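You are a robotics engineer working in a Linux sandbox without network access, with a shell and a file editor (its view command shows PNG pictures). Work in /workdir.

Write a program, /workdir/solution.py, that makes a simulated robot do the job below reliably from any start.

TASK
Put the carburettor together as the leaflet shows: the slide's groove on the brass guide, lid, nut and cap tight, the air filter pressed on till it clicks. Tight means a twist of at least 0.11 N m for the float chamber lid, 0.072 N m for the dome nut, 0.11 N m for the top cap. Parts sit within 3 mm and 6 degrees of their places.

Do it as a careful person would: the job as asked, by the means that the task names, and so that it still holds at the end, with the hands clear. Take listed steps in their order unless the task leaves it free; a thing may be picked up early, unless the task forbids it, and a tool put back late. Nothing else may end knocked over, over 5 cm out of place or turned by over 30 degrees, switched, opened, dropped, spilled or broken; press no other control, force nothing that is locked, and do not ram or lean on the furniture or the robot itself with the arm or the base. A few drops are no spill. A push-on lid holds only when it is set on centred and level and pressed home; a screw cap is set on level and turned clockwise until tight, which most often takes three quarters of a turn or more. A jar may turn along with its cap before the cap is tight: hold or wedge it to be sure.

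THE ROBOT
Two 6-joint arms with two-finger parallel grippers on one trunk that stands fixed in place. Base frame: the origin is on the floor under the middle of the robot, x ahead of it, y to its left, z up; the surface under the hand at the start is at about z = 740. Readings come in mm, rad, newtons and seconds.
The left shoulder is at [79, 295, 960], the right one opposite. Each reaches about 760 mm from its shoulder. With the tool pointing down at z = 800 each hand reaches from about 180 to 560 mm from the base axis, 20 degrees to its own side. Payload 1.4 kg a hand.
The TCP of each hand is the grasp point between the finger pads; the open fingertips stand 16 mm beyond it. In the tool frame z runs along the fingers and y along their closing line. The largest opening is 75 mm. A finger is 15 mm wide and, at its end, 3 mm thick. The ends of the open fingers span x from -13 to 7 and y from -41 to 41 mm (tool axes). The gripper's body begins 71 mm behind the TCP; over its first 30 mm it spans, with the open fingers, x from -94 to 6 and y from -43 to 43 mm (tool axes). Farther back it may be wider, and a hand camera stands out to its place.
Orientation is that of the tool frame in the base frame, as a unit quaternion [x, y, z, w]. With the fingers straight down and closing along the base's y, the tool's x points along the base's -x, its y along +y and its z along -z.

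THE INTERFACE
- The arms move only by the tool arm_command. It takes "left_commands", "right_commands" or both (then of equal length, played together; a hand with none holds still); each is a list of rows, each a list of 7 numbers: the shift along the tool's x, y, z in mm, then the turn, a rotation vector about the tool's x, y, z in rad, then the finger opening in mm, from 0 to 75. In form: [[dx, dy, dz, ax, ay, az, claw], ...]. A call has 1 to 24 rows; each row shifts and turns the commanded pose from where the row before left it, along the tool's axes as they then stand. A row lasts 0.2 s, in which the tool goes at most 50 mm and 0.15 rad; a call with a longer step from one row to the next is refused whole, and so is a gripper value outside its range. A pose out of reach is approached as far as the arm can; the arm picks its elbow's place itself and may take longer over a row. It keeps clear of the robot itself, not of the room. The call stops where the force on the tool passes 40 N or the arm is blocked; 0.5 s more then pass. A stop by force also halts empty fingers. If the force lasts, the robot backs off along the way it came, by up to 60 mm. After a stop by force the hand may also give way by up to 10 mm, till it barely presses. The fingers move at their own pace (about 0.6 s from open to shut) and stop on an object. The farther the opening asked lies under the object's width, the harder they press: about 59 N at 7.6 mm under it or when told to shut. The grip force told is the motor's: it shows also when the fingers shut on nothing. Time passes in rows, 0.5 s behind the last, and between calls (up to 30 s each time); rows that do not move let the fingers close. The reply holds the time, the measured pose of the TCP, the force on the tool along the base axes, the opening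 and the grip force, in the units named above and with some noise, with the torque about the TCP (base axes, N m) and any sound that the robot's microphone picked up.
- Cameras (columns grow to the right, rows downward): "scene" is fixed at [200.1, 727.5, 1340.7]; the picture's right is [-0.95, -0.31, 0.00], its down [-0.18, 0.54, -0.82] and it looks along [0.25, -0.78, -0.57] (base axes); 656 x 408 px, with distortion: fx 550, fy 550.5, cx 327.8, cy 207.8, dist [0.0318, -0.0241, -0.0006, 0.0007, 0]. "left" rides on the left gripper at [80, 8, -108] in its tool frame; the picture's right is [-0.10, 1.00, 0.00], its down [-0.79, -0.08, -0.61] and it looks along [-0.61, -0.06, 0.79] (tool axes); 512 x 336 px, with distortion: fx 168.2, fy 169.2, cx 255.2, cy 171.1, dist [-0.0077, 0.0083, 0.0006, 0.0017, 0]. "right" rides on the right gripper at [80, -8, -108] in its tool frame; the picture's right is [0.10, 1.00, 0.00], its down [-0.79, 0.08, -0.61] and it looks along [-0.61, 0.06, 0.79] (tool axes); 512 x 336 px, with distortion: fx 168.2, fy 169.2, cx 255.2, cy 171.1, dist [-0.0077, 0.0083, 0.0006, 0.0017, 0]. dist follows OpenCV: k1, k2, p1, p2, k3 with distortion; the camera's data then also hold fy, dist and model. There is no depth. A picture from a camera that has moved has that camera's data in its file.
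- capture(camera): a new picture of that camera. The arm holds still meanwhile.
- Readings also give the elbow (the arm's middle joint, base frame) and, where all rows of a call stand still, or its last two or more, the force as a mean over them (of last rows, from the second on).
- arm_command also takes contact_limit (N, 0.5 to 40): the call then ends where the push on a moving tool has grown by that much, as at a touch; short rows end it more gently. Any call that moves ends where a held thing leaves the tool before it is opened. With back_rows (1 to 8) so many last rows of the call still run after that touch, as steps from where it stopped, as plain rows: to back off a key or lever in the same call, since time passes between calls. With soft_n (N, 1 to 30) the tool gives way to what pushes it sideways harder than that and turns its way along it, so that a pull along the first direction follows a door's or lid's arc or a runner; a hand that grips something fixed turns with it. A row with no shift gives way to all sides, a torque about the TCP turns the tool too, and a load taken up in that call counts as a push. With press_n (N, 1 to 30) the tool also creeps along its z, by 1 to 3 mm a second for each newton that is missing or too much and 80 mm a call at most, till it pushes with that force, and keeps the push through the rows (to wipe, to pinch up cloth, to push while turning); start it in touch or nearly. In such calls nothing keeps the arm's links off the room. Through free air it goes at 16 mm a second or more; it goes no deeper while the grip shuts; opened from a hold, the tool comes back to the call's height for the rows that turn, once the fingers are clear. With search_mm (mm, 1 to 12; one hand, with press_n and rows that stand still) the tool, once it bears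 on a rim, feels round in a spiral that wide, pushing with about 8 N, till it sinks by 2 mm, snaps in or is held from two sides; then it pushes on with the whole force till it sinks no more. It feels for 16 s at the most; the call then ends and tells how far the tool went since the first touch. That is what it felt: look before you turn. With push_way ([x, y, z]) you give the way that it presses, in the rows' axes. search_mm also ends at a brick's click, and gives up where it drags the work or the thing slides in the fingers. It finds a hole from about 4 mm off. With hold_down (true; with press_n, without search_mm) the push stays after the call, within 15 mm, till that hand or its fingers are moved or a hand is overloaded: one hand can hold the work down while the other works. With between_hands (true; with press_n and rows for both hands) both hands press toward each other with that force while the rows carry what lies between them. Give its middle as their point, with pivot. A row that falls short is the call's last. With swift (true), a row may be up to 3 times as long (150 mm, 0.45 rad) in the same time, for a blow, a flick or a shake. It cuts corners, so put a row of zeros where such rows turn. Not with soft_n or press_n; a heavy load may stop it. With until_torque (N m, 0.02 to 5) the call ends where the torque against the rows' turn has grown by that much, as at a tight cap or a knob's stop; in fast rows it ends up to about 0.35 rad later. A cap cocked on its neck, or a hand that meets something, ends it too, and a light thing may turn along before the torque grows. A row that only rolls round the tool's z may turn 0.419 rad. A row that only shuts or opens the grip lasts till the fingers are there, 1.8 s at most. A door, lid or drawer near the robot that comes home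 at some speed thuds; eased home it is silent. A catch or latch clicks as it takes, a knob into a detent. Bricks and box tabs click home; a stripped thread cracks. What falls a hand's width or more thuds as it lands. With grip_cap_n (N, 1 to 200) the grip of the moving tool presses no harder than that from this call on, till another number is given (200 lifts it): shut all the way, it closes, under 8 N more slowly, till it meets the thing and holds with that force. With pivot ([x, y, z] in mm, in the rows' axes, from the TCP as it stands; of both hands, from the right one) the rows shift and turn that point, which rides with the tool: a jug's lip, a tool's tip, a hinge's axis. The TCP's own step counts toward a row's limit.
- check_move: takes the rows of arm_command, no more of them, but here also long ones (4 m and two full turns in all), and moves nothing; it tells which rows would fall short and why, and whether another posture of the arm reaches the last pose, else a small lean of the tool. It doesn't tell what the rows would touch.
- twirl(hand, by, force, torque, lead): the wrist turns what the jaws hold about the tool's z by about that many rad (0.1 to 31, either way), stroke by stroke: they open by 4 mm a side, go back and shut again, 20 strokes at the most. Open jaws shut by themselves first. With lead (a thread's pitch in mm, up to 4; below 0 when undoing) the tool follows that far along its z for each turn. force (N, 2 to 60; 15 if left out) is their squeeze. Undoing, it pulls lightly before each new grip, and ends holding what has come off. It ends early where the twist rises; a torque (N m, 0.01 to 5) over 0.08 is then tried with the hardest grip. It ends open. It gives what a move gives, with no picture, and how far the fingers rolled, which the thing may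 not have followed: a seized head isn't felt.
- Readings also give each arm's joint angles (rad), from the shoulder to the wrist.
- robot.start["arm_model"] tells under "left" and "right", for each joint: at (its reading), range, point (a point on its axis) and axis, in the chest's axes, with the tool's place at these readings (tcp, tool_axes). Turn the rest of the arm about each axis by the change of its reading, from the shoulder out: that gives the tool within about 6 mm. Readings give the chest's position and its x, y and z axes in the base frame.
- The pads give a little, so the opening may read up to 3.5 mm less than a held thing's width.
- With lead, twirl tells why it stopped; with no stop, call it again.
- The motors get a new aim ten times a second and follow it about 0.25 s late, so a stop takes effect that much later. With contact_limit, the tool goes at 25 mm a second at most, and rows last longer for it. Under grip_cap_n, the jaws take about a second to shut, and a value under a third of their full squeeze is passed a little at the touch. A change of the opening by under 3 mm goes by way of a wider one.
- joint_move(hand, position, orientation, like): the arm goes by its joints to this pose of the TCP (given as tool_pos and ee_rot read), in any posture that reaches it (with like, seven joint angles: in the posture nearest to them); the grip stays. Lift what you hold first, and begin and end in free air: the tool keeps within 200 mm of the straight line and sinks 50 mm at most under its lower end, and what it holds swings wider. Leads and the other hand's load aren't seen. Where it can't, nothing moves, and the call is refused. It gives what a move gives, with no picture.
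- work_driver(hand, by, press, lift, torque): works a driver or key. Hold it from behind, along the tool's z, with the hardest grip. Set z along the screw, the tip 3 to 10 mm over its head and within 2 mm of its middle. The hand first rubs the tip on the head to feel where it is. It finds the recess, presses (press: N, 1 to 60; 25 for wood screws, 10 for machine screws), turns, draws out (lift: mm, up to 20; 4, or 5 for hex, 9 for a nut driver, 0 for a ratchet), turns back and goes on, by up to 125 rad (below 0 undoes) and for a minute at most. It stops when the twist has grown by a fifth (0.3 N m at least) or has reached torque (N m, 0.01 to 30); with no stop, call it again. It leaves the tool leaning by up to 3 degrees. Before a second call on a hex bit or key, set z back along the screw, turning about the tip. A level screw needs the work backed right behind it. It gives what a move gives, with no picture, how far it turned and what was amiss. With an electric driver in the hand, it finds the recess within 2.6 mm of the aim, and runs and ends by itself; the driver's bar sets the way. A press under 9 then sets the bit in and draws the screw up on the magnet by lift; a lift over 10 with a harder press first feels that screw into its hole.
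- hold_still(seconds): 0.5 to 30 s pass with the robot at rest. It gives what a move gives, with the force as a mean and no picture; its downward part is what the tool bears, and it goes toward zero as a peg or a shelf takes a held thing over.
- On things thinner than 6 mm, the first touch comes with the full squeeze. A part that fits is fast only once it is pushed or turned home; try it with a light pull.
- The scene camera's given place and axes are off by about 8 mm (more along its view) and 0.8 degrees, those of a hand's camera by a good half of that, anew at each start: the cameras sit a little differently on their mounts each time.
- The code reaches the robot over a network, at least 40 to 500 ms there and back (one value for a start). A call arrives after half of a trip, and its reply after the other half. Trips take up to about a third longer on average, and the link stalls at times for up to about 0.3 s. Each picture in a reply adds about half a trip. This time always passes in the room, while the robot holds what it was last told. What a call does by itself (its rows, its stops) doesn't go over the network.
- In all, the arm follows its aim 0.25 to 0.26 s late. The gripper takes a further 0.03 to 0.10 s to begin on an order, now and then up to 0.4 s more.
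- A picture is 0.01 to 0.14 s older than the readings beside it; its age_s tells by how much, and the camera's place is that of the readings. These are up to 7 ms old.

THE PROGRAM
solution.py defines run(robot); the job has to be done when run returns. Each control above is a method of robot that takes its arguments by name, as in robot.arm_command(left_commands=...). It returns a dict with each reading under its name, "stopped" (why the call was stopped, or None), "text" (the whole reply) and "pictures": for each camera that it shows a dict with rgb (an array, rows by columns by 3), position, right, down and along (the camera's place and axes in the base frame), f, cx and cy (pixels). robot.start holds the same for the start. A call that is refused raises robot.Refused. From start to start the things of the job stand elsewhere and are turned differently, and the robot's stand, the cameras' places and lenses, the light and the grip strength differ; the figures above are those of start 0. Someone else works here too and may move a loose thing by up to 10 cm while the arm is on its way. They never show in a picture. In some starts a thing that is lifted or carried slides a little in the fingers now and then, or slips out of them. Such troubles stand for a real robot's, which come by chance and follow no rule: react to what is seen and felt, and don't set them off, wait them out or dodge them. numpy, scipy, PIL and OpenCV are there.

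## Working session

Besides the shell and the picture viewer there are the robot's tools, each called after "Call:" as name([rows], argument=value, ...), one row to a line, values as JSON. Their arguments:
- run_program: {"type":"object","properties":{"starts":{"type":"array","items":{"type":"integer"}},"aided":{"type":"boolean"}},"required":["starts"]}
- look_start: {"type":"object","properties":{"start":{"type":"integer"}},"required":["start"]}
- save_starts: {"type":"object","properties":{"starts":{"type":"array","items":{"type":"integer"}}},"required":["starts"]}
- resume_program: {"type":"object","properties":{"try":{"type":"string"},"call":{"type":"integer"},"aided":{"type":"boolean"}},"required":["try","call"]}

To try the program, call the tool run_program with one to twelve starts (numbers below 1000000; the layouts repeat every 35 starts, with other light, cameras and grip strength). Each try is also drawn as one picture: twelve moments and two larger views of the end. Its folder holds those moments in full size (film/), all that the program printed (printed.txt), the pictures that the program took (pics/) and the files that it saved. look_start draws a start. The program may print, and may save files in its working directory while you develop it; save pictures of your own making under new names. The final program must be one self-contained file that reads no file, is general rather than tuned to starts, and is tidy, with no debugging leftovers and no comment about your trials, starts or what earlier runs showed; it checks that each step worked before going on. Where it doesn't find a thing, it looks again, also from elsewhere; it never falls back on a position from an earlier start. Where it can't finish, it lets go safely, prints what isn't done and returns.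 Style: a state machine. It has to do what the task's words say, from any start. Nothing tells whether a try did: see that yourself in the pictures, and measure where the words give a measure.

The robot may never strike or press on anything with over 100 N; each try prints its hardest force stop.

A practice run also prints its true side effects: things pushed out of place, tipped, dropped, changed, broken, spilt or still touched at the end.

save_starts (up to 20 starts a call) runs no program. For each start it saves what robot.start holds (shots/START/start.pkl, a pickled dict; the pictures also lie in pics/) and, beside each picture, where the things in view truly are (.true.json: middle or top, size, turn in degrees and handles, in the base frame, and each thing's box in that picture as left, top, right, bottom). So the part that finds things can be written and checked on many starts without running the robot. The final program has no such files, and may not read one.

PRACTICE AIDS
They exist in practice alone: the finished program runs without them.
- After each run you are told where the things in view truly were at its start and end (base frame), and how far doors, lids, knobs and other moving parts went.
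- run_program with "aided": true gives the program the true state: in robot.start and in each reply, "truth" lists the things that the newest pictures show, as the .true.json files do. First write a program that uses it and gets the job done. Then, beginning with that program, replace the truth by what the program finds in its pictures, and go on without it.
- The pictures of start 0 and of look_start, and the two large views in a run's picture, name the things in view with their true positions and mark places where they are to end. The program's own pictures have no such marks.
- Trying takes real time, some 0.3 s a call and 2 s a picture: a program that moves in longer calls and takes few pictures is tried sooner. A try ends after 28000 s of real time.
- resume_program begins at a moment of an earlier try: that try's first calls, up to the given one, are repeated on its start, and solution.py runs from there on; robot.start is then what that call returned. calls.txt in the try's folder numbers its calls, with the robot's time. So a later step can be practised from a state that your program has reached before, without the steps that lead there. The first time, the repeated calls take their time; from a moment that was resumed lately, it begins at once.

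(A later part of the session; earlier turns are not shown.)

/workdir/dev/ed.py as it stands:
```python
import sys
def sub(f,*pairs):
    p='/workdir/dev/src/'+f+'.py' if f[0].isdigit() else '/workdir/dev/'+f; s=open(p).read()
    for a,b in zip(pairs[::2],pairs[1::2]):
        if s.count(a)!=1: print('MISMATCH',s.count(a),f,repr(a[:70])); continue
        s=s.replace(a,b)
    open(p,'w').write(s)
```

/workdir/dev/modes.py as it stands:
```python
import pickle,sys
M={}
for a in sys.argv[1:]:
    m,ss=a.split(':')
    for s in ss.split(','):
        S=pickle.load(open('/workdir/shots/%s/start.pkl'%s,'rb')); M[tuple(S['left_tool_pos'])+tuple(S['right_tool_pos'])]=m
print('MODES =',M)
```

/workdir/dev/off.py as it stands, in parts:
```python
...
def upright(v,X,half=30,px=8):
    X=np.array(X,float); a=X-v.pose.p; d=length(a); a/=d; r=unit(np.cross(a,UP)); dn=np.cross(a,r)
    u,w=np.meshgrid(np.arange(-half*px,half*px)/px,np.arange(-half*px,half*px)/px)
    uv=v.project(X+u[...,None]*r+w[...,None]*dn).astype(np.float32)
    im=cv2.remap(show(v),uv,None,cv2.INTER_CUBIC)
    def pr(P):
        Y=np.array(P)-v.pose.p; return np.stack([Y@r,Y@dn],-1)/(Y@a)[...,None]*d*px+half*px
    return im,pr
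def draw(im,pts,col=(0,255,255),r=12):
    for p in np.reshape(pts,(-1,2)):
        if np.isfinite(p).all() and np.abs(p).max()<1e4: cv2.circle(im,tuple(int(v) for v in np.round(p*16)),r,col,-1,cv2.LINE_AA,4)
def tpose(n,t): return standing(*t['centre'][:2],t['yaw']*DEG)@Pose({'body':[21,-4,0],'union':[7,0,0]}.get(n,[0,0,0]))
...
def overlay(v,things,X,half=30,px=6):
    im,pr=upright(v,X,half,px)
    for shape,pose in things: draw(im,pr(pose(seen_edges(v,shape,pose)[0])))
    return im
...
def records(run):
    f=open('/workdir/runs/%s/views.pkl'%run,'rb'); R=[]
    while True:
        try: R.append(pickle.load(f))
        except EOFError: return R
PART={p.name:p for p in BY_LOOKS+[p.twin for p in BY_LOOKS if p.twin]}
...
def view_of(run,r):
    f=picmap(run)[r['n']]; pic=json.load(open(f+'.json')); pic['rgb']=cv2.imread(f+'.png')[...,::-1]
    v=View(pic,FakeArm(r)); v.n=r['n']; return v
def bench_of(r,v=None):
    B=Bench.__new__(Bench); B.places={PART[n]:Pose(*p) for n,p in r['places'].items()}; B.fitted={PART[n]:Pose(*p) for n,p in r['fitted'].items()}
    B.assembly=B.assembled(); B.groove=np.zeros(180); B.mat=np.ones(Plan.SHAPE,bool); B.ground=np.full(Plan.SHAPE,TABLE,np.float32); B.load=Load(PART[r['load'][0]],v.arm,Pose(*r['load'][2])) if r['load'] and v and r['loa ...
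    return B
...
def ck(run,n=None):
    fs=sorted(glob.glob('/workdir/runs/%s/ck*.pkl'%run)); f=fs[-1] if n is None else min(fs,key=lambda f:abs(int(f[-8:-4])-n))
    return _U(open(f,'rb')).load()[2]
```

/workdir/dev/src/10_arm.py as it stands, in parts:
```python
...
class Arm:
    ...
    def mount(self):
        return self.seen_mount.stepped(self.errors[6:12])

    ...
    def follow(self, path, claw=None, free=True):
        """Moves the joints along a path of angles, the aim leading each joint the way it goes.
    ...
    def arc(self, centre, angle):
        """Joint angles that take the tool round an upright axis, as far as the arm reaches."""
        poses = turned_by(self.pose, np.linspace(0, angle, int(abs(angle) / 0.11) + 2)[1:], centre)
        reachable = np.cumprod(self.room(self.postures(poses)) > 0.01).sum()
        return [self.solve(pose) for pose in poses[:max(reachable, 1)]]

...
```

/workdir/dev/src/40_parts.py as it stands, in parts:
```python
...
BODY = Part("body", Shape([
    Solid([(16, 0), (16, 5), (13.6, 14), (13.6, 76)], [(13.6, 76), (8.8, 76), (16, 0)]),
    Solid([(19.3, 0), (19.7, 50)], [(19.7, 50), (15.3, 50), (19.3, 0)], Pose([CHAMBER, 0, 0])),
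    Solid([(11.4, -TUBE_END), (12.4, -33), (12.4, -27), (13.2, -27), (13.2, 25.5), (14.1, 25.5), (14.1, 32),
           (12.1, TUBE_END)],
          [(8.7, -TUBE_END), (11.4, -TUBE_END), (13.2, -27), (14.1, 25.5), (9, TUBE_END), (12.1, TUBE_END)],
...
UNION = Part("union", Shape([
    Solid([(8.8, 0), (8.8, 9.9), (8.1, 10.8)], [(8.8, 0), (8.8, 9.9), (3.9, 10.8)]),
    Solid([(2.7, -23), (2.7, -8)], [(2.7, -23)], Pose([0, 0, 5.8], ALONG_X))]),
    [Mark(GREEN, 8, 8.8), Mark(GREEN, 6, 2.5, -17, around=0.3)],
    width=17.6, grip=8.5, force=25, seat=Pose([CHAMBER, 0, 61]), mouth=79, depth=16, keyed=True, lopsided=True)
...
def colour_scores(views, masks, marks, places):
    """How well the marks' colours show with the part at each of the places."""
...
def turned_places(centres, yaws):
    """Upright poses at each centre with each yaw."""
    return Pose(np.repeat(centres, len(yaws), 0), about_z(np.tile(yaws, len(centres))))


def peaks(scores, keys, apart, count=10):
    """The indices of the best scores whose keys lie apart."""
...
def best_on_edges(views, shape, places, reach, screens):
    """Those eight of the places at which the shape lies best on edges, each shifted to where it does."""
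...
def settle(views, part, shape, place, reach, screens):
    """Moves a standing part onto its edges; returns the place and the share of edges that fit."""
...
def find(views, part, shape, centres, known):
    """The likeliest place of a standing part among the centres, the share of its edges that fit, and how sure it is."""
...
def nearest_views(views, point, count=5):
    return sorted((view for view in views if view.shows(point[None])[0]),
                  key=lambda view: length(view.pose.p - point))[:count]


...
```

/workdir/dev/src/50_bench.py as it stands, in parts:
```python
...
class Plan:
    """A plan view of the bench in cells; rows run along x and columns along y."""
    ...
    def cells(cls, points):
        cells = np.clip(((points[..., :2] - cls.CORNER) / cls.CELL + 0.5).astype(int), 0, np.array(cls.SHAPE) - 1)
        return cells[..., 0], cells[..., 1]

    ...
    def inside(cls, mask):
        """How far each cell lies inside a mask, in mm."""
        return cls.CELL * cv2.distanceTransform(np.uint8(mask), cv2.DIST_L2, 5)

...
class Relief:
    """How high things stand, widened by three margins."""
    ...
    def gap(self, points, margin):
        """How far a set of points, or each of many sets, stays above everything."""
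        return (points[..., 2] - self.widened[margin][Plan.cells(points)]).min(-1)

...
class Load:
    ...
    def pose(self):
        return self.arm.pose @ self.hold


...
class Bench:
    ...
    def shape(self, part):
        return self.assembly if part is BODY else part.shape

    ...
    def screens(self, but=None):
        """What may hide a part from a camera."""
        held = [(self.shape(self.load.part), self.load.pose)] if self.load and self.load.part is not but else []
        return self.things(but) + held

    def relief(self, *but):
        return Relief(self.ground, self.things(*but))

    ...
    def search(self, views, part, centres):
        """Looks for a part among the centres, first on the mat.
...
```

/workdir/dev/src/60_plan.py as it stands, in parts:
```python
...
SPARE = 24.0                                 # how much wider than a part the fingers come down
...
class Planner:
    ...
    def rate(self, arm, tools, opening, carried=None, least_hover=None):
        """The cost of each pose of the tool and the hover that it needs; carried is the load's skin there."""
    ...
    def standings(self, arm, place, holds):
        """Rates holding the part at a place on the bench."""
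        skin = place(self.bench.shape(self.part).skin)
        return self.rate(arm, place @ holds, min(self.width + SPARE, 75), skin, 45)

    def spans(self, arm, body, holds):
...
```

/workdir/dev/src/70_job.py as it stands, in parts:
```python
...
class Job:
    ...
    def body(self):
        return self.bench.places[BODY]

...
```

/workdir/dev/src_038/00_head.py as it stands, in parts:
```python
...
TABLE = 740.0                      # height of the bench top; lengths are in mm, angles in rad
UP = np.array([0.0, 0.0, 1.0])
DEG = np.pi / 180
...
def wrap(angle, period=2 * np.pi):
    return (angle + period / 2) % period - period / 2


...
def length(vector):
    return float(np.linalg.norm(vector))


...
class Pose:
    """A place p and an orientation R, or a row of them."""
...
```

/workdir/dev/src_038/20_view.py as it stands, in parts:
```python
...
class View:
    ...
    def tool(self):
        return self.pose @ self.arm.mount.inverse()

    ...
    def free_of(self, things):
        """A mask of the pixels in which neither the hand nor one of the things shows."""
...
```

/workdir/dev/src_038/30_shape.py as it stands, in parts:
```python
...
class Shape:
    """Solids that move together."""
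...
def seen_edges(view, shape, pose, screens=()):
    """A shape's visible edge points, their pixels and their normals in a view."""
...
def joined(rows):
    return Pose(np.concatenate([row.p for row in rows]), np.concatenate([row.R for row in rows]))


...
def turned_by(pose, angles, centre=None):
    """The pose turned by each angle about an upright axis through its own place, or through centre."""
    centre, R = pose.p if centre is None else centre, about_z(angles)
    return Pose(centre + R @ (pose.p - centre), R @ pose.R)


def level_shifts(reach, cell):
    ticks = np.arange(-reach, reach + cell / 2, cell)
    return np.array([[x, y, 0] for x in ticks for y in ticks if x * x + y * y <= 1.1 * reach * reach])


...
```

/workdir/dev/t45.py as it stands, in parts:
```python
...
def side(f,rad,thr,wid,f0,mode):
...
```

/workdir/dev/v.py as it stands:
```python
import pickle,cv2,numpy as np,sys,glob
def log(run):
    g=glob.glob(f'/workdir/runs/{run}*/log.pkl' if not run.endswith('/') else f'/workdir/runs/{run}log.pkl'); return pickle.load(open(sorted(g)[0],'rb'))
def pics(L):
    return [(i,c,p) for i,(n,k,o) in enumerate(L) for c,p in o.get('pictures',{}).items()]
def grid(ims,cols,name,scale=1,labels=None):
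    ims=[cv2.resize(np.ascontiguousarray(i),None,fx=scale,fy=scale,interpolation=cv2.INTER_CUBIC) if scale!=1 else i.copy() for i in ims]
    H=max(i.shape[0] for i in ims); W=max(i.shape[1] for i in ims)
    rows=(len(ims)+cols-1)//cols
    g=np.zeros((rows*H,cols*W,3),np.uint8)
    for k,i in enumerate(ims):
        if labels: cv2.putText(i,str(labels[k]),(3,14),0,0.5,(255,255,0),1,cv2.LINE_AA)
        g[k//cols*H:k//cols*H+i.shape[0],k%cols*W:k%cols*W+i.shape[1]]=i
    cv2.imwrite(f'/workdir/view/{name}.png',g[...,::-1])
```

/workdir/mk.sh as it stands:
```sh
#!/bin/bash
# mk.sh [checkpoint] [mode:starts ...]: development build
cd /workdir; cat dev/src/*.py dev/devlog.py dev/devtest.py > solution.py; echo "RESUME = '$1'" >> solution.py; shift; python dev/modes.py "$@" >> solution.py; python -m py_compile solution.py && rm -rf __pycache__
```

```bash
cd /workdir/dev; cat > t58.py <<'EOF'
import glob,re,numpy as np,sys
w=lambda a:(a+180)%360-180
for f in sorted(sum((glob.glob('/workdir/runs/%s_start*/log.txt'%p) for p in sys.argv[1:]),[])):
    G=[]; 
    for l in open(f):
        if re.search(r' (STRAIGHTEN|CHECK|SCREW|LOOSEN) ',l): G.append([l.split()[2]])
        m=re.search(r'spout (-?[\d.]+) TRUE\(uni.* y(-?\d+) t\d+\) TRUE\(bod.* y(-?\d+) t',l)
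        if m: G[-1].append((float(m[1]),int(m[2]),int(m[3])))
    out=[]
    for a,b in zip(G,G[1:]):
        if a[0]==b[0]=='STRAIGHTEN' and len(a)>1 and len(b)>1: out.append('%.1f:u%d,b%d'%(1-np.mean([x[0] for x in a[1:]]),w(b[1][1]-a[-1][1]),w(b[1][2]-a[-1][2])))
    if out: print(f.split('/')[-2][9:],*out[:9])
EOF
python t58.py 038
```

```text
10 2.9:u0,b-2 2.0:u1,b0
18 3.6:u3,b3 4.5:u5,b0
22 -2.4:u-11,b-1 -50.7:u0,b0 -49.9:u-16,b-12 -45.1:u0,b0 -45.1:u-40,b-10 -15.6:u-15,b-15 -16.1:u-16,b-15 -15.8:u-13,b-14 -15.9:u-13,b-13
24 26.1:u19,b1 9.5:u11,b4
26 4.1:u4,b0
28 2.5:u2,b1
29 9.7:u8,b1 2.0:u0,b0 3.2:u3,b0
30 15.2:u14,b1 3.6:u0,b-1 3.2:u2,b3 2.8:u1,b1 4.4:u1,b0 5.0:u4,b2 5.9:u6,b-1
34 3.2:u4,b0
8 -19.6:u-17,b0
```

```bash
cd /workdir/dev; python - <<'EOF'
from ed import sub
sub('70_job','''        angle = np.clip(angle, -40 * DEG, 40 * DEG)
        arm.follow(arm.arc(self.body(UNION.seat.p), -angle), free=False)
''','''        angle = np.clip(angle, -40 * DEG, 40 * DEG)
        arm.follow(arm.arc(self.body(UNION.seat.p), -angle - np.sign(angle) * PAD_GIVE), free=False)
''','''SPOUT_LEAD = 1 * DEG                # by which the nut's last stroke takes the union along
''','''SPOUT_LEAD = 1 * DEG                # by which the nut's last stroke takes the union along
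PAD_GIVE = 0.8 * DEG                # by which the union lags the hand that turns it
''')
EOF
grep -n "nut is not where" -B9 -A1 ../runs/038_start10/log.txt | cut -d- -f2- | cut -c1-150 | head -50; grep -n "is not where" -B9 ../runs/038_start25/log.txt | cut -c1-150
```

```text
 271   604 CHOOSE nut
 271   604    errand nut left lean 0 None
 271   604 FETCH nut
 273   608    sight nut [-0.7 -5.5  0. ] 0.40 vs(7.7 -5.1 0.1)
 275   612    sight nut [-1.3  1.9  0. ] 0.07 vs(6.4 -3.1 0.1)
 275   612    search nut None 0.00 0.00
 275   612    search toppled nut [373.3  53.9] 0.23 0.02
 275   612    search nut None 0.00 0.00
 275   612    search toppled nut None 0.00 0.00
183: 275   612 TROUBLE FETCH the nut is not where it was
 275   612 RECOVER nut
-
 313   724 CHOOSE nut
 313   724    errand nut left lean 0 None
 313   724 FETCH nut
 316   746    sight nut [-2.3 -3.3  0. ] 0.36 vs(6.4 -2.8 0.1)
 318   750    sight nut [-1.7  1.8  0. ] 0.03 vs(4.7 -1.0 0.1)
 318   750    search nut [375.2  52.8] 0.22 0.05
 318   750    search toppled nut [370.5  54.8] 0.27 0.01
 318   750    search nut None 0.00 0.00
 318   750    search toppled nut None 0.00 0.00
212: 318   750 TROUBLE FETCH the nut is not where it was
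 318   750 RECOVER nut
-
 360   868 FETCH nut
 363   891    sight nut [-0.4 -2.3  0. ] 0.33 vs(8.1 -1.7 0.1)
 363   891    search nut [370.8  50.9] 0.42 0.16
 363   891    search toppled nut [369.3  53.9] 0.30 0.18
 365   895    sight nut [ 2.1 -2.8  0. ] 0.12 vs(10.3 -4.5 0.1)
 365   895    search nut [372.7  52. ] 0.24 0.07
 365   895    search toppled nut [372.2  54. ] 0.37 0.02
 365   895    search nut None 0.00 0.00
 365   895    search toppled nut None 0.00 0.00
242: 365   895 TROUBLE FETCH the nut is not where it was
 365   895 RECOVER nut
50-  71   196    sight lid [-0.3  0.5  0. ] 0.47 vs(-2.4 -2.4 0.0)
51-  73   199    sight lid [ 0.1 -0.2  0. ] 0.42 vs(-2.3 -2.6 0.0)
52-  79   210    grip miss [ 0.5 -0.4  1.6] opening 40.6
53-  83   215    load lid [-0.1 -0.4 -0. ] 0.53 vs(-1.9 -2.8 0.1 TILT2) 
54-  83   215 CARRY lid
55-  86   223    load lid [-0.1 -0.2 -0. ] 0.42 vs(-2.8 -2.9 1.1 TILT2) 
56-  86   223    sight body [-35.8 -15.4  45.8] 0.05 vs(-46.6 71.5 -71.0 y26 TILT2)
57-  86   223    search body [414.6 -75.8] 0.15 0.03
58-  86   223    search body [265.7   8.9] 0.21 0.13
59:  86   223 TROUBLE CARRY the body is not where it was
```

```bash
cd /workdir/dev; cat > t59.py <<'EOF'
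from off import *
run=sys.argv[1]; part=PART[sys.argv[2]]; R=records(run); ims=[]
for n in map(int,sys.argv[3:]):
    i=min(range(len(R)),key=lambda i:abs(R[i]['n']-n)); r=R[i]; v=view_of(run,r); B=bench_of(r,v); P=B.places[part]
    im,pr=upright(v,P.p+UP*8,50,5); draw(im,pr(P(seen_edges(v,B.shape(part),P)[0]))); ims.append(im); print(r['n'],v.tool.p,P.p,r['truth'].get(part.name,{}).get('centre'),v.opening)
ims+=[ims[0]*0]*(-len(ims)%3)
cv2.imwrite('/workdir/view/a.png',np.vstack([np.hstack(ims[i:i+3]) for i in range(0,len(ims),3)])[...,::-1])
EOF
python t59.py 038_start10 nut 273 275 316 318 363 365; awk '$1>365 && $1<440' ../runs/038_start10/log.txt | grep -E "nut" | grep -v search | cut -c1-120 | head -16
```

```text
273 [370.72  55.4  803.88] [370.41  55.37 740.  ] [362.0, 55.0, 748.0] 38.9
275 [367.95  53.13 764.53] [369.71  49.92 740.  ] [362.0, 55.0, 748.0] 38.9
316 [371.38  55.82 804.31] [370.74  55.55 740.  ] [362.0, 55.0, 748.0] 38.9
318 [369.3   53.83 765.85] [368.43  52.22 740.  ] [362.0, 55.0, 748.0] 38.9
363 [368.76  53.89 801.95] [370.54  55.64 740.  ] [362.0, 55.0, 748.0] 38.5
365 [370.78  53.06 763.15] [370.15  53.3  740.  ] [362.0, 55.0, 748.0] 38.5
 370   902 CHOOSE nut
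 370   902 SURVEY nut
 404  1008    12 views [('body', 'vs(8.7 0.1 0.0 y-1)'), ('filter', 'vs(9.4 -0.1 0.0)'), ('cap', 'vs(8.4 -0.5 0.5)'), ('
 404  1008 CHOOSE nut
 404  1008    errand nut left lean 0 None
 404  1008 FETCH nut
 407  1031    sight nut [-3.7  2.1  0. ] 0.47 vs(8.9 0.4 0.1)
 409  1035    sight nut [ 0.  -0.4  0. ] 0.29 vs(8.9 0.1 0.1)
 418  1051    load nut [-0.  -0.2  0. ] 0.23 vs(9.3 -0.0 0.4) 
 418  1051 CARRY nut
 420  1056    load nut [ 0.  -0.1  0. ] 0.29 vs(9.6 0.7 0.2) 
 420  1056 AIM nut
 422  1059    load nut [ 0.  -0.1 -0. ] 0.27 vs(9.2 0.6 0.0) 
 428  1071 INSERT nut
 436  1085 SCREW nut
```

View /workdir/view/a.png

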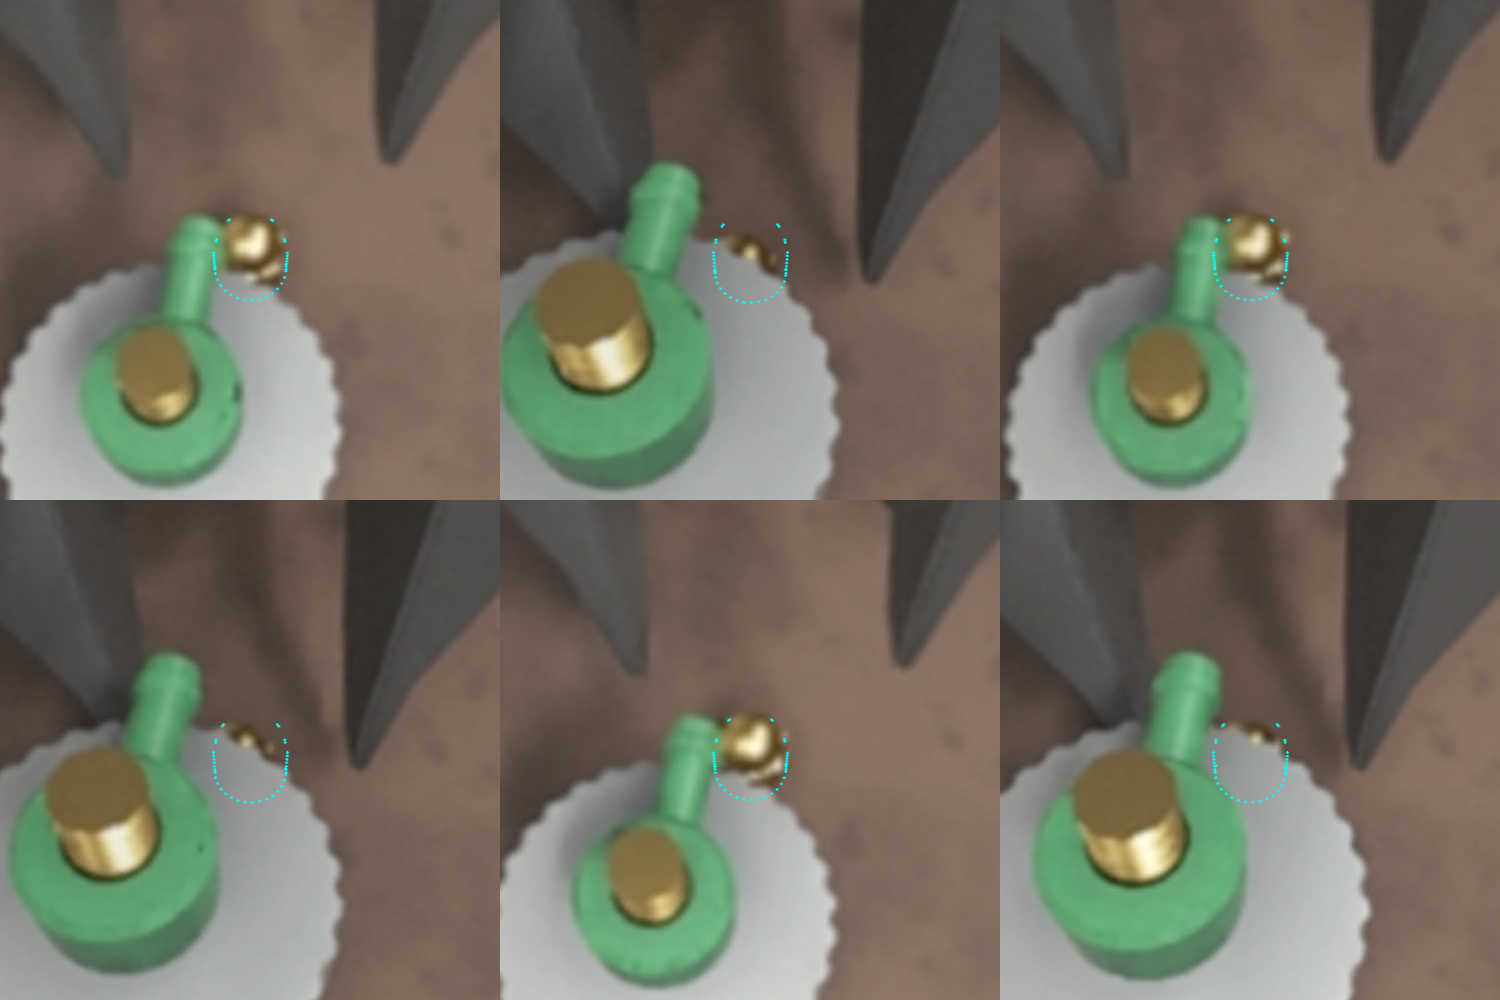

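```bash
cd /workdir/dev; python - <<'EOF'
from ed import sub
sub('60_plan','''        """Rates holding the part at a place on the bench."""
        skin = place(self.bench.shape(self.part).skin)
        return self.rate(arm, place @ holds, min(self.width + SPARE, 75), skin, 45)
''','''        """Rates holding the part at a place on the bench; nothing should hide it there from the hand's camera."""
        tools, foot = place @ holds, place.p + self.grip / 3 * UP
        costs, hovers = self.rate(arm, tools, min(self.width + SPARE, 75), place(self.bench.shape(self.part).skin), 45)
        sight_lines = foot + np.linspace(0.15, 0.8, 20)[:, None] * (tools([arm.mount.p]) - foot)
        return costs + 6 * (self.relief.gap(sight_lines, Relief.TIGHT) < 0), hovers
''')
EOF
awk '$1>=590 && $1<=690' ../runs/038_start24/log.txt | grep -E "body|SURVEY|TROUBLE|views" | cut -c1-170 | head -30; cat t36.py | head -30
```

```text
 590  1420    sight body [-0.   0.1 -0.1] 0.51 vs(8.0 -4.1 0.0 y-0)
 592  1425    sight body [-0.2 -0.1  0.3] 0.52 vs(7.9 -4.2 0.0 y0)
 595  1434    sight body [ 0.  -0.1 -0.1] 0.56 vs(7.9 -4.4 0.0 y-0)
 607  1460 TROUBLE FETCH the arm stopped: stopped in row 6 (right hand): the held thing left the tool; the commanded pose is now the measured one
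 611  1466 SURVEY slide
 646  1588    search body [ 495.6 -348.6] 0.15 0.07
 646  1588    search body [619.9 138.6] 0.11 0.08
 646  1588    12 views [('filter', 'vs(6.5 -5.0 0.0)'), ('cap', 'vs(7.4 -5.3 0.5)'), ('toppled slide', 'vs(8 -5 tilt 90 yaw -102 mine -10)'), ('spring', 'vs(5.0 -4.4 0.0)
 646  1588 TROUBLE CHOOSE the body is not found
 650  1619 SURVEY slide
 686  1732    search body [322.6  12.2] 0.56 0.33
 686  1732    12 views [('body', 'vs(7.9 -4.3 0.0 y-0)'), ('filter', 'vs(6.5 -5.0 0.0)'), ('cap', 'vs(7.7 -5.2 0.5)'), ('toppled slide', 'vs(8 -5 tilt 90 yaw -102 mine -1
# body search on recorded surveys and single views
from off import *
import off
centres = np.array([(x, y, TABLE) for x in range(140, 760, 4) for y in range(-360, 360, 4)], float)
for run in sorted(glob.glob('/workdir/runs/037_start*'))+sorted(glob.glob('/workdir/runs/036_start*')):
    run=os.path.basename(run)
    try: R=sorted(records(run),key=lambda r:r["n"])
    except Exception: continue
    groups=[]; 
    for r in R:
        if r['state']=='SURVEY':
            if groups and r['n']-groups[-1][-1]['n']<9 and len(groups[-1])<12: groups[-1].append(r)
            else: groups.append([r])
    out=''
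    for g in groups[:3]:
        if len(g)<8 or 'body' not in g[-1]['truth'] : continue
        try: V=[view_of(run,r) for r in g]; J=ck(run,g[-1]['n'])
        except Exception as e: out+=" E "+str(e)[:40]; continue
        B=bench_of(g[-1]); mat=J.bench.mat
        c=centres[Plan.inside(~mat)[Plan.cells(centres)]<10]; t=tpose('body',g[-1]['truth']['body']) 
        pl=turned_places(c,[0.]); masks=[v.free_of([]) for v in V]
        sc=colour_scores(V,masks,[m for m in BODY.marks if m.x==0],pl); pk=peaks(sc,c,14,100); t0=time.time()
        P,share,sure=find(V,BODY,B.assembly,c,[])
        rank=int(np.argmin([length(c[i]-P.p) for i in pk]))
        out+=' | rank %d d %.0f %.2f %.2f y%.0f %.1fs'%(rank,length((P.p-t.p)[:2]),share,sure,wrap(P.yaw-t.yaw)/DEG,time.time()-t0)
    print(run,out,flush=True)
```

```bash
cd /workdir/dev; cat > t60.py <<'EOF'
from off import *
import off
run='038_start24'; R=records(run); g=[r for r in R if 611<r['n']<=646]; V=[view_of(run,r) for r in g]; J=ck(run,646); B=bench_of(g[-1]); mat=J.bench.mat
centres = np.array([(x, y, TABLE) for x in range(140, 760, 4) for y in range(-360, 360, 4)], float)
c=centres[Plan.inside(~mat)[Plan.cells(centres)]<10]; P=Pose(*g[0]['places']['body']); print(P.p,P.yaw/DEG)
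pl=turned_places(c,[0.]); masks=[v.free_of([]) for v in V]
sc=colour_scores(V,masks,[m for m in BODY.marks if m.x==0],pl); pk=peaks(sc,c,14,100)
d=[length(c[i]-P.p) for i in pk]; print(len(pk),np.argmin(d),min(d),sc[pk][:5],sc[np.argmin(np.linalg.norm(c-P.p,axis=1))])
pl=best_on_edges(V,Shape(B.assembly.solids[:1]),pl[pk[:60]],11,[]); print(np.linalg.norm(pl.p-P.p,axis=1))
print([ '%.2f'%colour_scores(V,masks,[m],P[None])[0] for m in BODY.marks],settle(nearest_views(V,P.p+UP*40),BODY,B.assembly,P,6,[])[1])
print([(v.arm.side[0],int(length(v.pose.p-P.p))) for v in V])
ims=[overlay(v,[(B.assembly,P)],P([-20,0,40]),70,3) for v in nearest_views(V,P.p+UP*40,6)]
cv2.imwrite('/workdir/view/a.png',np.vstack([np.hstack(ims[i:i+3]) for i in range(0,len(ims),3)])[...,::-1])
EOF
python t60.py; awk '$1>=611 && $1<=646' ../runs/038_start24/log.txt | grep -c "not located"
```

```text
[322.6   12.06 740.  ] 117.98188242720147
100 13 4.291052443716393 [0.71 0.71 0.69 0.67 0.67] 0.5720803453781841
[ 45.33 235.25   4.04  40.2  386.93 405.82   0.96   0.4 ]
['0.61', '0.31', '0.55', '0.59'] 0.5154576203085568
[('l', 315), ('l', 353), ('l', 286), ('l', 270), ('l', 280), ('l', 267), ('r', 307), ('r', 350), ('r', 287), ('r', 258), ('r', 281), ('r', 264)]
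0Traceback (most recent call last):
  File "/workdir/dev/t60.py", line 13, in <module>
    cv2.imwrite('/workdir/view/a.png',np.vstack([np.hstack(ims[i:i+3]) for i in range(0,len(ims),3)])[...,::-1])
                                      ~~~~~~~~~^^^^^^^^^^^^^^^^^^^^^^^^^^^^^^^^^^^^^^^^^^^^^^^^^^^^^^
    return _nx.concatenate(arrs, 0, dtype=dtype, casting=casting)
           ~~~~~~~~~~~~~~~^^^^^^^^^^^^^^^^^^^^^^^^^^^^^^^^^^^^^^^
ValueError: all the input array dimensions except for the concatenation axis must match exactly, but along dimension 1, the array at index 0 has size 1260 and the array at index 1 has size 840
```

View /workdir/view/a.png

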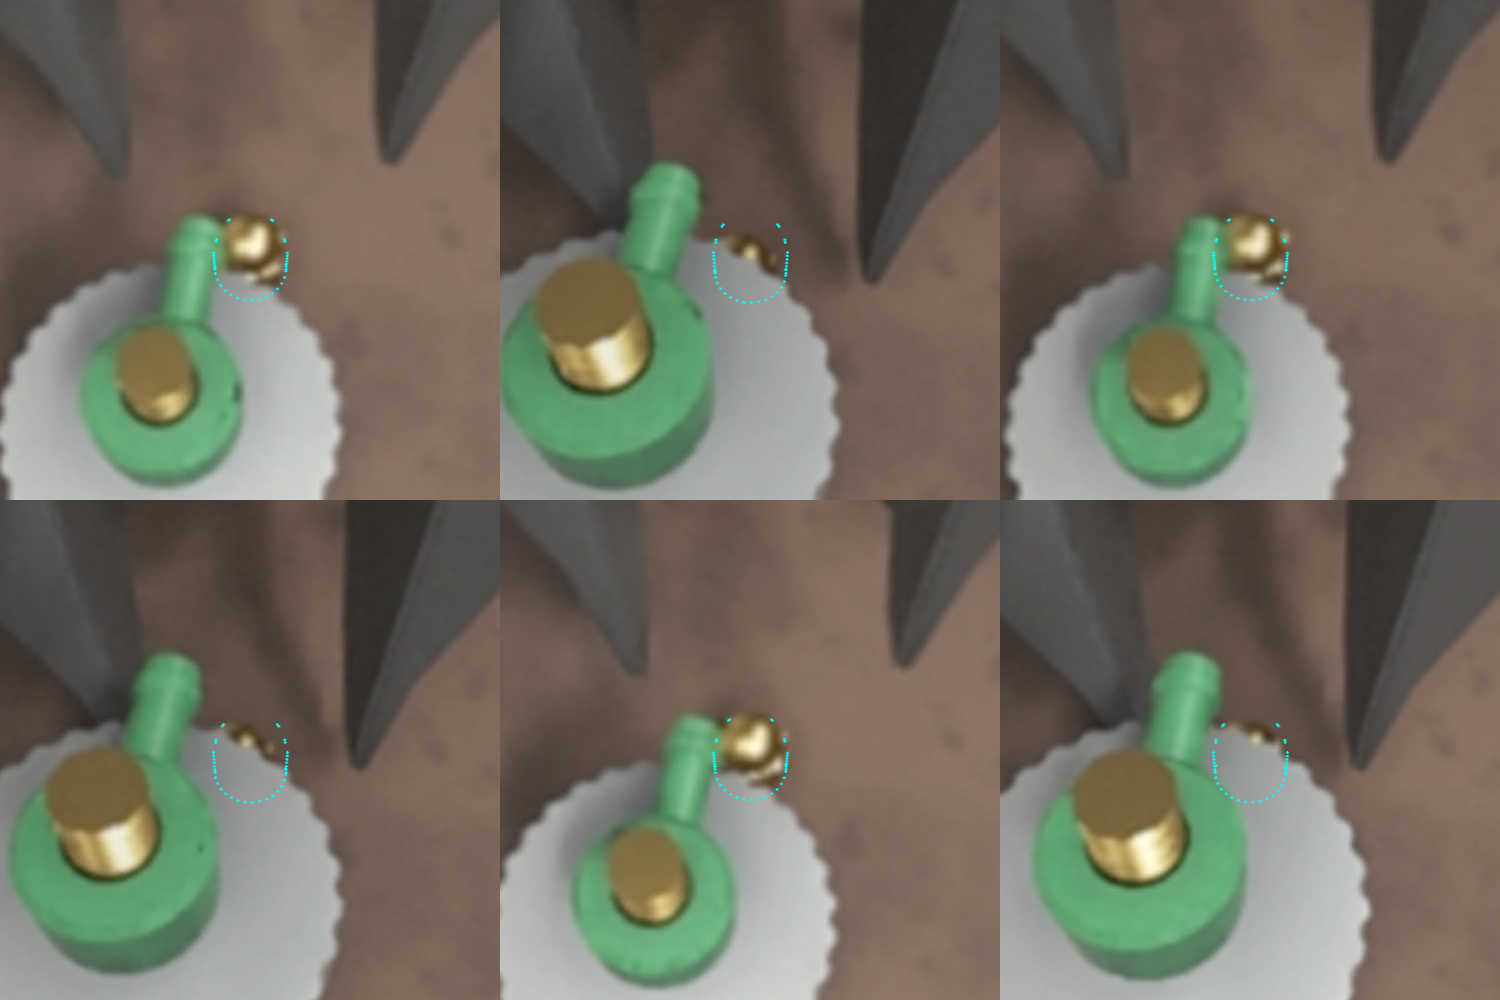

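```bash
cd /workdir/dev; cat > t61.py <<'EOF'
# body search on recorded surveys and single views
from off import *
centres = np.array([(x, y, TABLE) for x in range(140, 760, 4) for y in range(-360, 360, 4)], float)
rng=np.random.default_rng(1); out=[]; one=[]; t0=time.time()
for run in sorted(glob.glob('/workdir/runs/038_start*')):
    run=os.path.basename(run); R=sorted(records(run),key=lambda r:r["n"]); groups=[]
    for r in R:
        if r['state']=='SURVEY':
            if groups and r['n']-groups[-1][-1]['n']<9 and len(groups[-1])<12: groups[-1].append(r)
            else: groups.append([r])
    mat=ck(run,100).bench.mat; c=centres[Plan.inside(~mat)[Plan.cells(centres)]<10]
    for g in groups[:3]:
        if len(g)<8 or 'body' not in g[-1]['truth'] : continue
        V=[view_of(run,r) for r in g]; B=bench_of(g[-1]); t=tpose('body',g[-1]['truth']['body']) 
        P,share,sure=find(V,BODY,B.assembly,c,[]); out.append(length((P.p-t.p)[:2])<16 and abs(wrap(P.yaw-t.yaw))<.1)
    S=[r for r in R if r['state']=='CARRY' and 'body' in r['places']]
    for r in S[::3]:
        v=view_of(run,r); B=bench_of(r,v); K=B.places[BODY]; c1=K.p+[*rng.uniform(-60,60,2),0]+level_shifts(130,3)
        P,share,sure=find([v],BODY,B.assembly,c1,B.screens(BODY)); one.append(P is not None and length(P.p-K.p)<5 and abs(wrap(P.yaw-K.yaw))<.1)
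print('surveys',sum(out),len(out),'single',sum(one),len(one),'%.0fs'%(time.time()-t0))
EOF
(python t61.py > o1.txt 2>&1 &); sleep 3; python - <<'EOF'
from ed import sub
sub('40_parts','''        places = turned_places(places.p, np.arange(0, 360, 8) * DEG)
        scores = colour_scores(views, masks, part.marks, places)
        places = places[peaks(scores, np.c_[places.p, 30 * places.R[:, 0]], 14, 16)]
''','''        turns = [turned_by(place, np.arange(0, 360, 6) * DEG) for place in places]
        turns = [row[peaks(colour_scores(views, masks, part.marks, row), row.R[:, 0], 0.4, 4)] for row in turns]
        places = best_on_edges(views, shape, joined(turns), 3, known)
''','''    return joined([place[None] for _, place in sorted(options, key=lambda option: option[0])[-8:]])
''','''    return joined([places[:0]] + [place[None] for _, place in sorted(options, key=lambda option: option[0])[-8:]])
''','''    if part.righted and len(places.p):''','''    if part.righted:''')
EOF
python t61.py; sleep 20; cat o1.txt
```

```text
surveys 18 18 single 32 36 174s
```

```bash
cd /workdir/dev; sleep 45; cat o1.txt; grep -n "^def fetch\|def check" src/70_job.py; cat devtest.py | head -60
```

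```text
579:    def check(self):

def _drive(job, state):
    while state not in (State.CHOOSE, State.END):
        entered(job, state)
        try: state = getattr(job, state.name.lower())()
        except Exception as t:
            note('TROUBLE', state.name, repr(t)); traceback.print_exc(file=_D.out) if not isinstance(t, Trouble) else 0
            job.troubles += 1
            if job.troubles > 8: raise
            state = State.RECOVER
def topple_test(job):
    bench = job.bench; _drive(job, State.SURVEY); parts = [CAP, SPRING, SLIDE, NUT, FLOAT, FILTER, LID]
    for part in parts:
        if part not in bench.places: continue
        pl = Planner(bench, part); picks, hovers = pl.picks(); picks[:, [0, 1, 3]] = np.inf
        if np.isinf(picks.min()) or not pl.free_spots(): note('cannot topple', part.name); continue
        job.errand = pl.errand(picks, hovers, pl.free_spots()[0]); lean = np.unravel_index(picks.argmin(), picks.shape)[1]
        if part is SLIDE: part.keyed = False
        try:
            entered(job, State.FETCH); st = job.fetch()
        except Trouble as t: st = State.RECOVER
        SLIDE.keyed = True
        if st is State.SET_DOWN:
            L = bench.load; ax = L.hold.R.T @ [0, 1, 0]; R = turn(ax * (-72 if lean == 2 else 75) * DEG)
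            L.hold = L.hold @ Pose(-(R @ [0, 0, 15]) * [1, 1, 0] + UP * (12 - (part.shape.skin @ R[2]).min()), R).inverse(); L.unsure = True
        _drive(job, st); note('DROPPED', truly(part), [p.name for p in bench.places if p.righted])
    for again in range(2):
        _drive(job, State.SURVEY)
        note('FOUND', [(p.name, P.p[:2].round(), round(P.yaw / DEG)) for p, P in bench.places.items() if p.righted], [p.name for p in parts if p not in bench.places and p.twin not in bench.places])
        for part in parts:
            for _ in range(4):
                if part.twin not in bench.places: break
                try: job.errand = Planner(bench, part.twin).next_errand()
                except Trouble as t: note('NO ERRAND', t); break
                note('   errand', job.errand.part.name, job.errand.grasp.arm.side, 'lean %.0f' % (180 - job.errand.grasp.pose.tilt / DEG), job.errand.spot and job.errand.spot.p)
                _drive(job, State.FETCH); note('RIGHTED?', truly(part))
    job.finish()
_loosen = Job.loosen
def _lo(self):
    globals()['SPOUT_LEAD'] = 1 * DEG; return _loosen(self)
Job.loosen = _lo
_run = Job.run
def _r(self, state=State.SURVEY):
    mode = MODES.get(tuple(np.round(_D.robot.start['left_tool_pos'][:2], -0).tolist()) if not RESUME else 0)
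    for k, m in MODES.items():
        if not RESUME and length(np.r_[_D.robot.start['left_tool_pos'], _D.robot.start['right_tool_pos']] - k) < 2: mode = m
    if mode: print('mode', mode)
    if mode == 'topple': return topple_test(self)
    if mode == 'loosen': globals()['SPOUT_LEAD'] = -8 * DEG
    return _run(self, state)
Job.run = _r
```

```bash
cd /workdir/dev; sleep 30; cat o1.txt; pgrep -af t61
```

```text
surveys 17 18 single 31 36 249s
```

```bash
cd /workdir; ./mk.sh '' && cd dev && timeout 200 python t19.py "[10,14,16,23]" | cut -c1-200
```

```text
10 10  (bod R35 360,150/90) flo:L0 lid:L0/90 uni:L0 nut:L0/120 sli:L0 spr:L0 cap:L0/120 (bod L0 390,20/149) fil:L50 2s
14 15  (flo R0) flo:L0 lid:L0/60 (uni R35) uni:L0 (nut R20) nut:L0/120 (sli R20) sli:L0 spr:L0 (cap L20) cap:L0/120 (bod L0 390,50/150) (fil R20) fil:L50 4s
16 15  (flo L35) flo:R0 (bod R0 370,-80/165) (lid L0) lid:R0/90 uni:R20 nut:R0/120 (sli L50) sli:R0 (spr R35) spr:R0 (cap L35) cap:R0/120 (bod R0 390,0/150) fil:L50 4s
23 16  flo:L20 (bod R0 400,-160/165) (lid R50) lid:R0/90 (uni L20) uni:R0 (bod R0 400,-40/119) (nut L35) nut:R0/120 sli:L20 spr:R20 (cap L35) cap:R0/120 (bod R0 390,0/149) (fil R0) fil:L50 4s
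```

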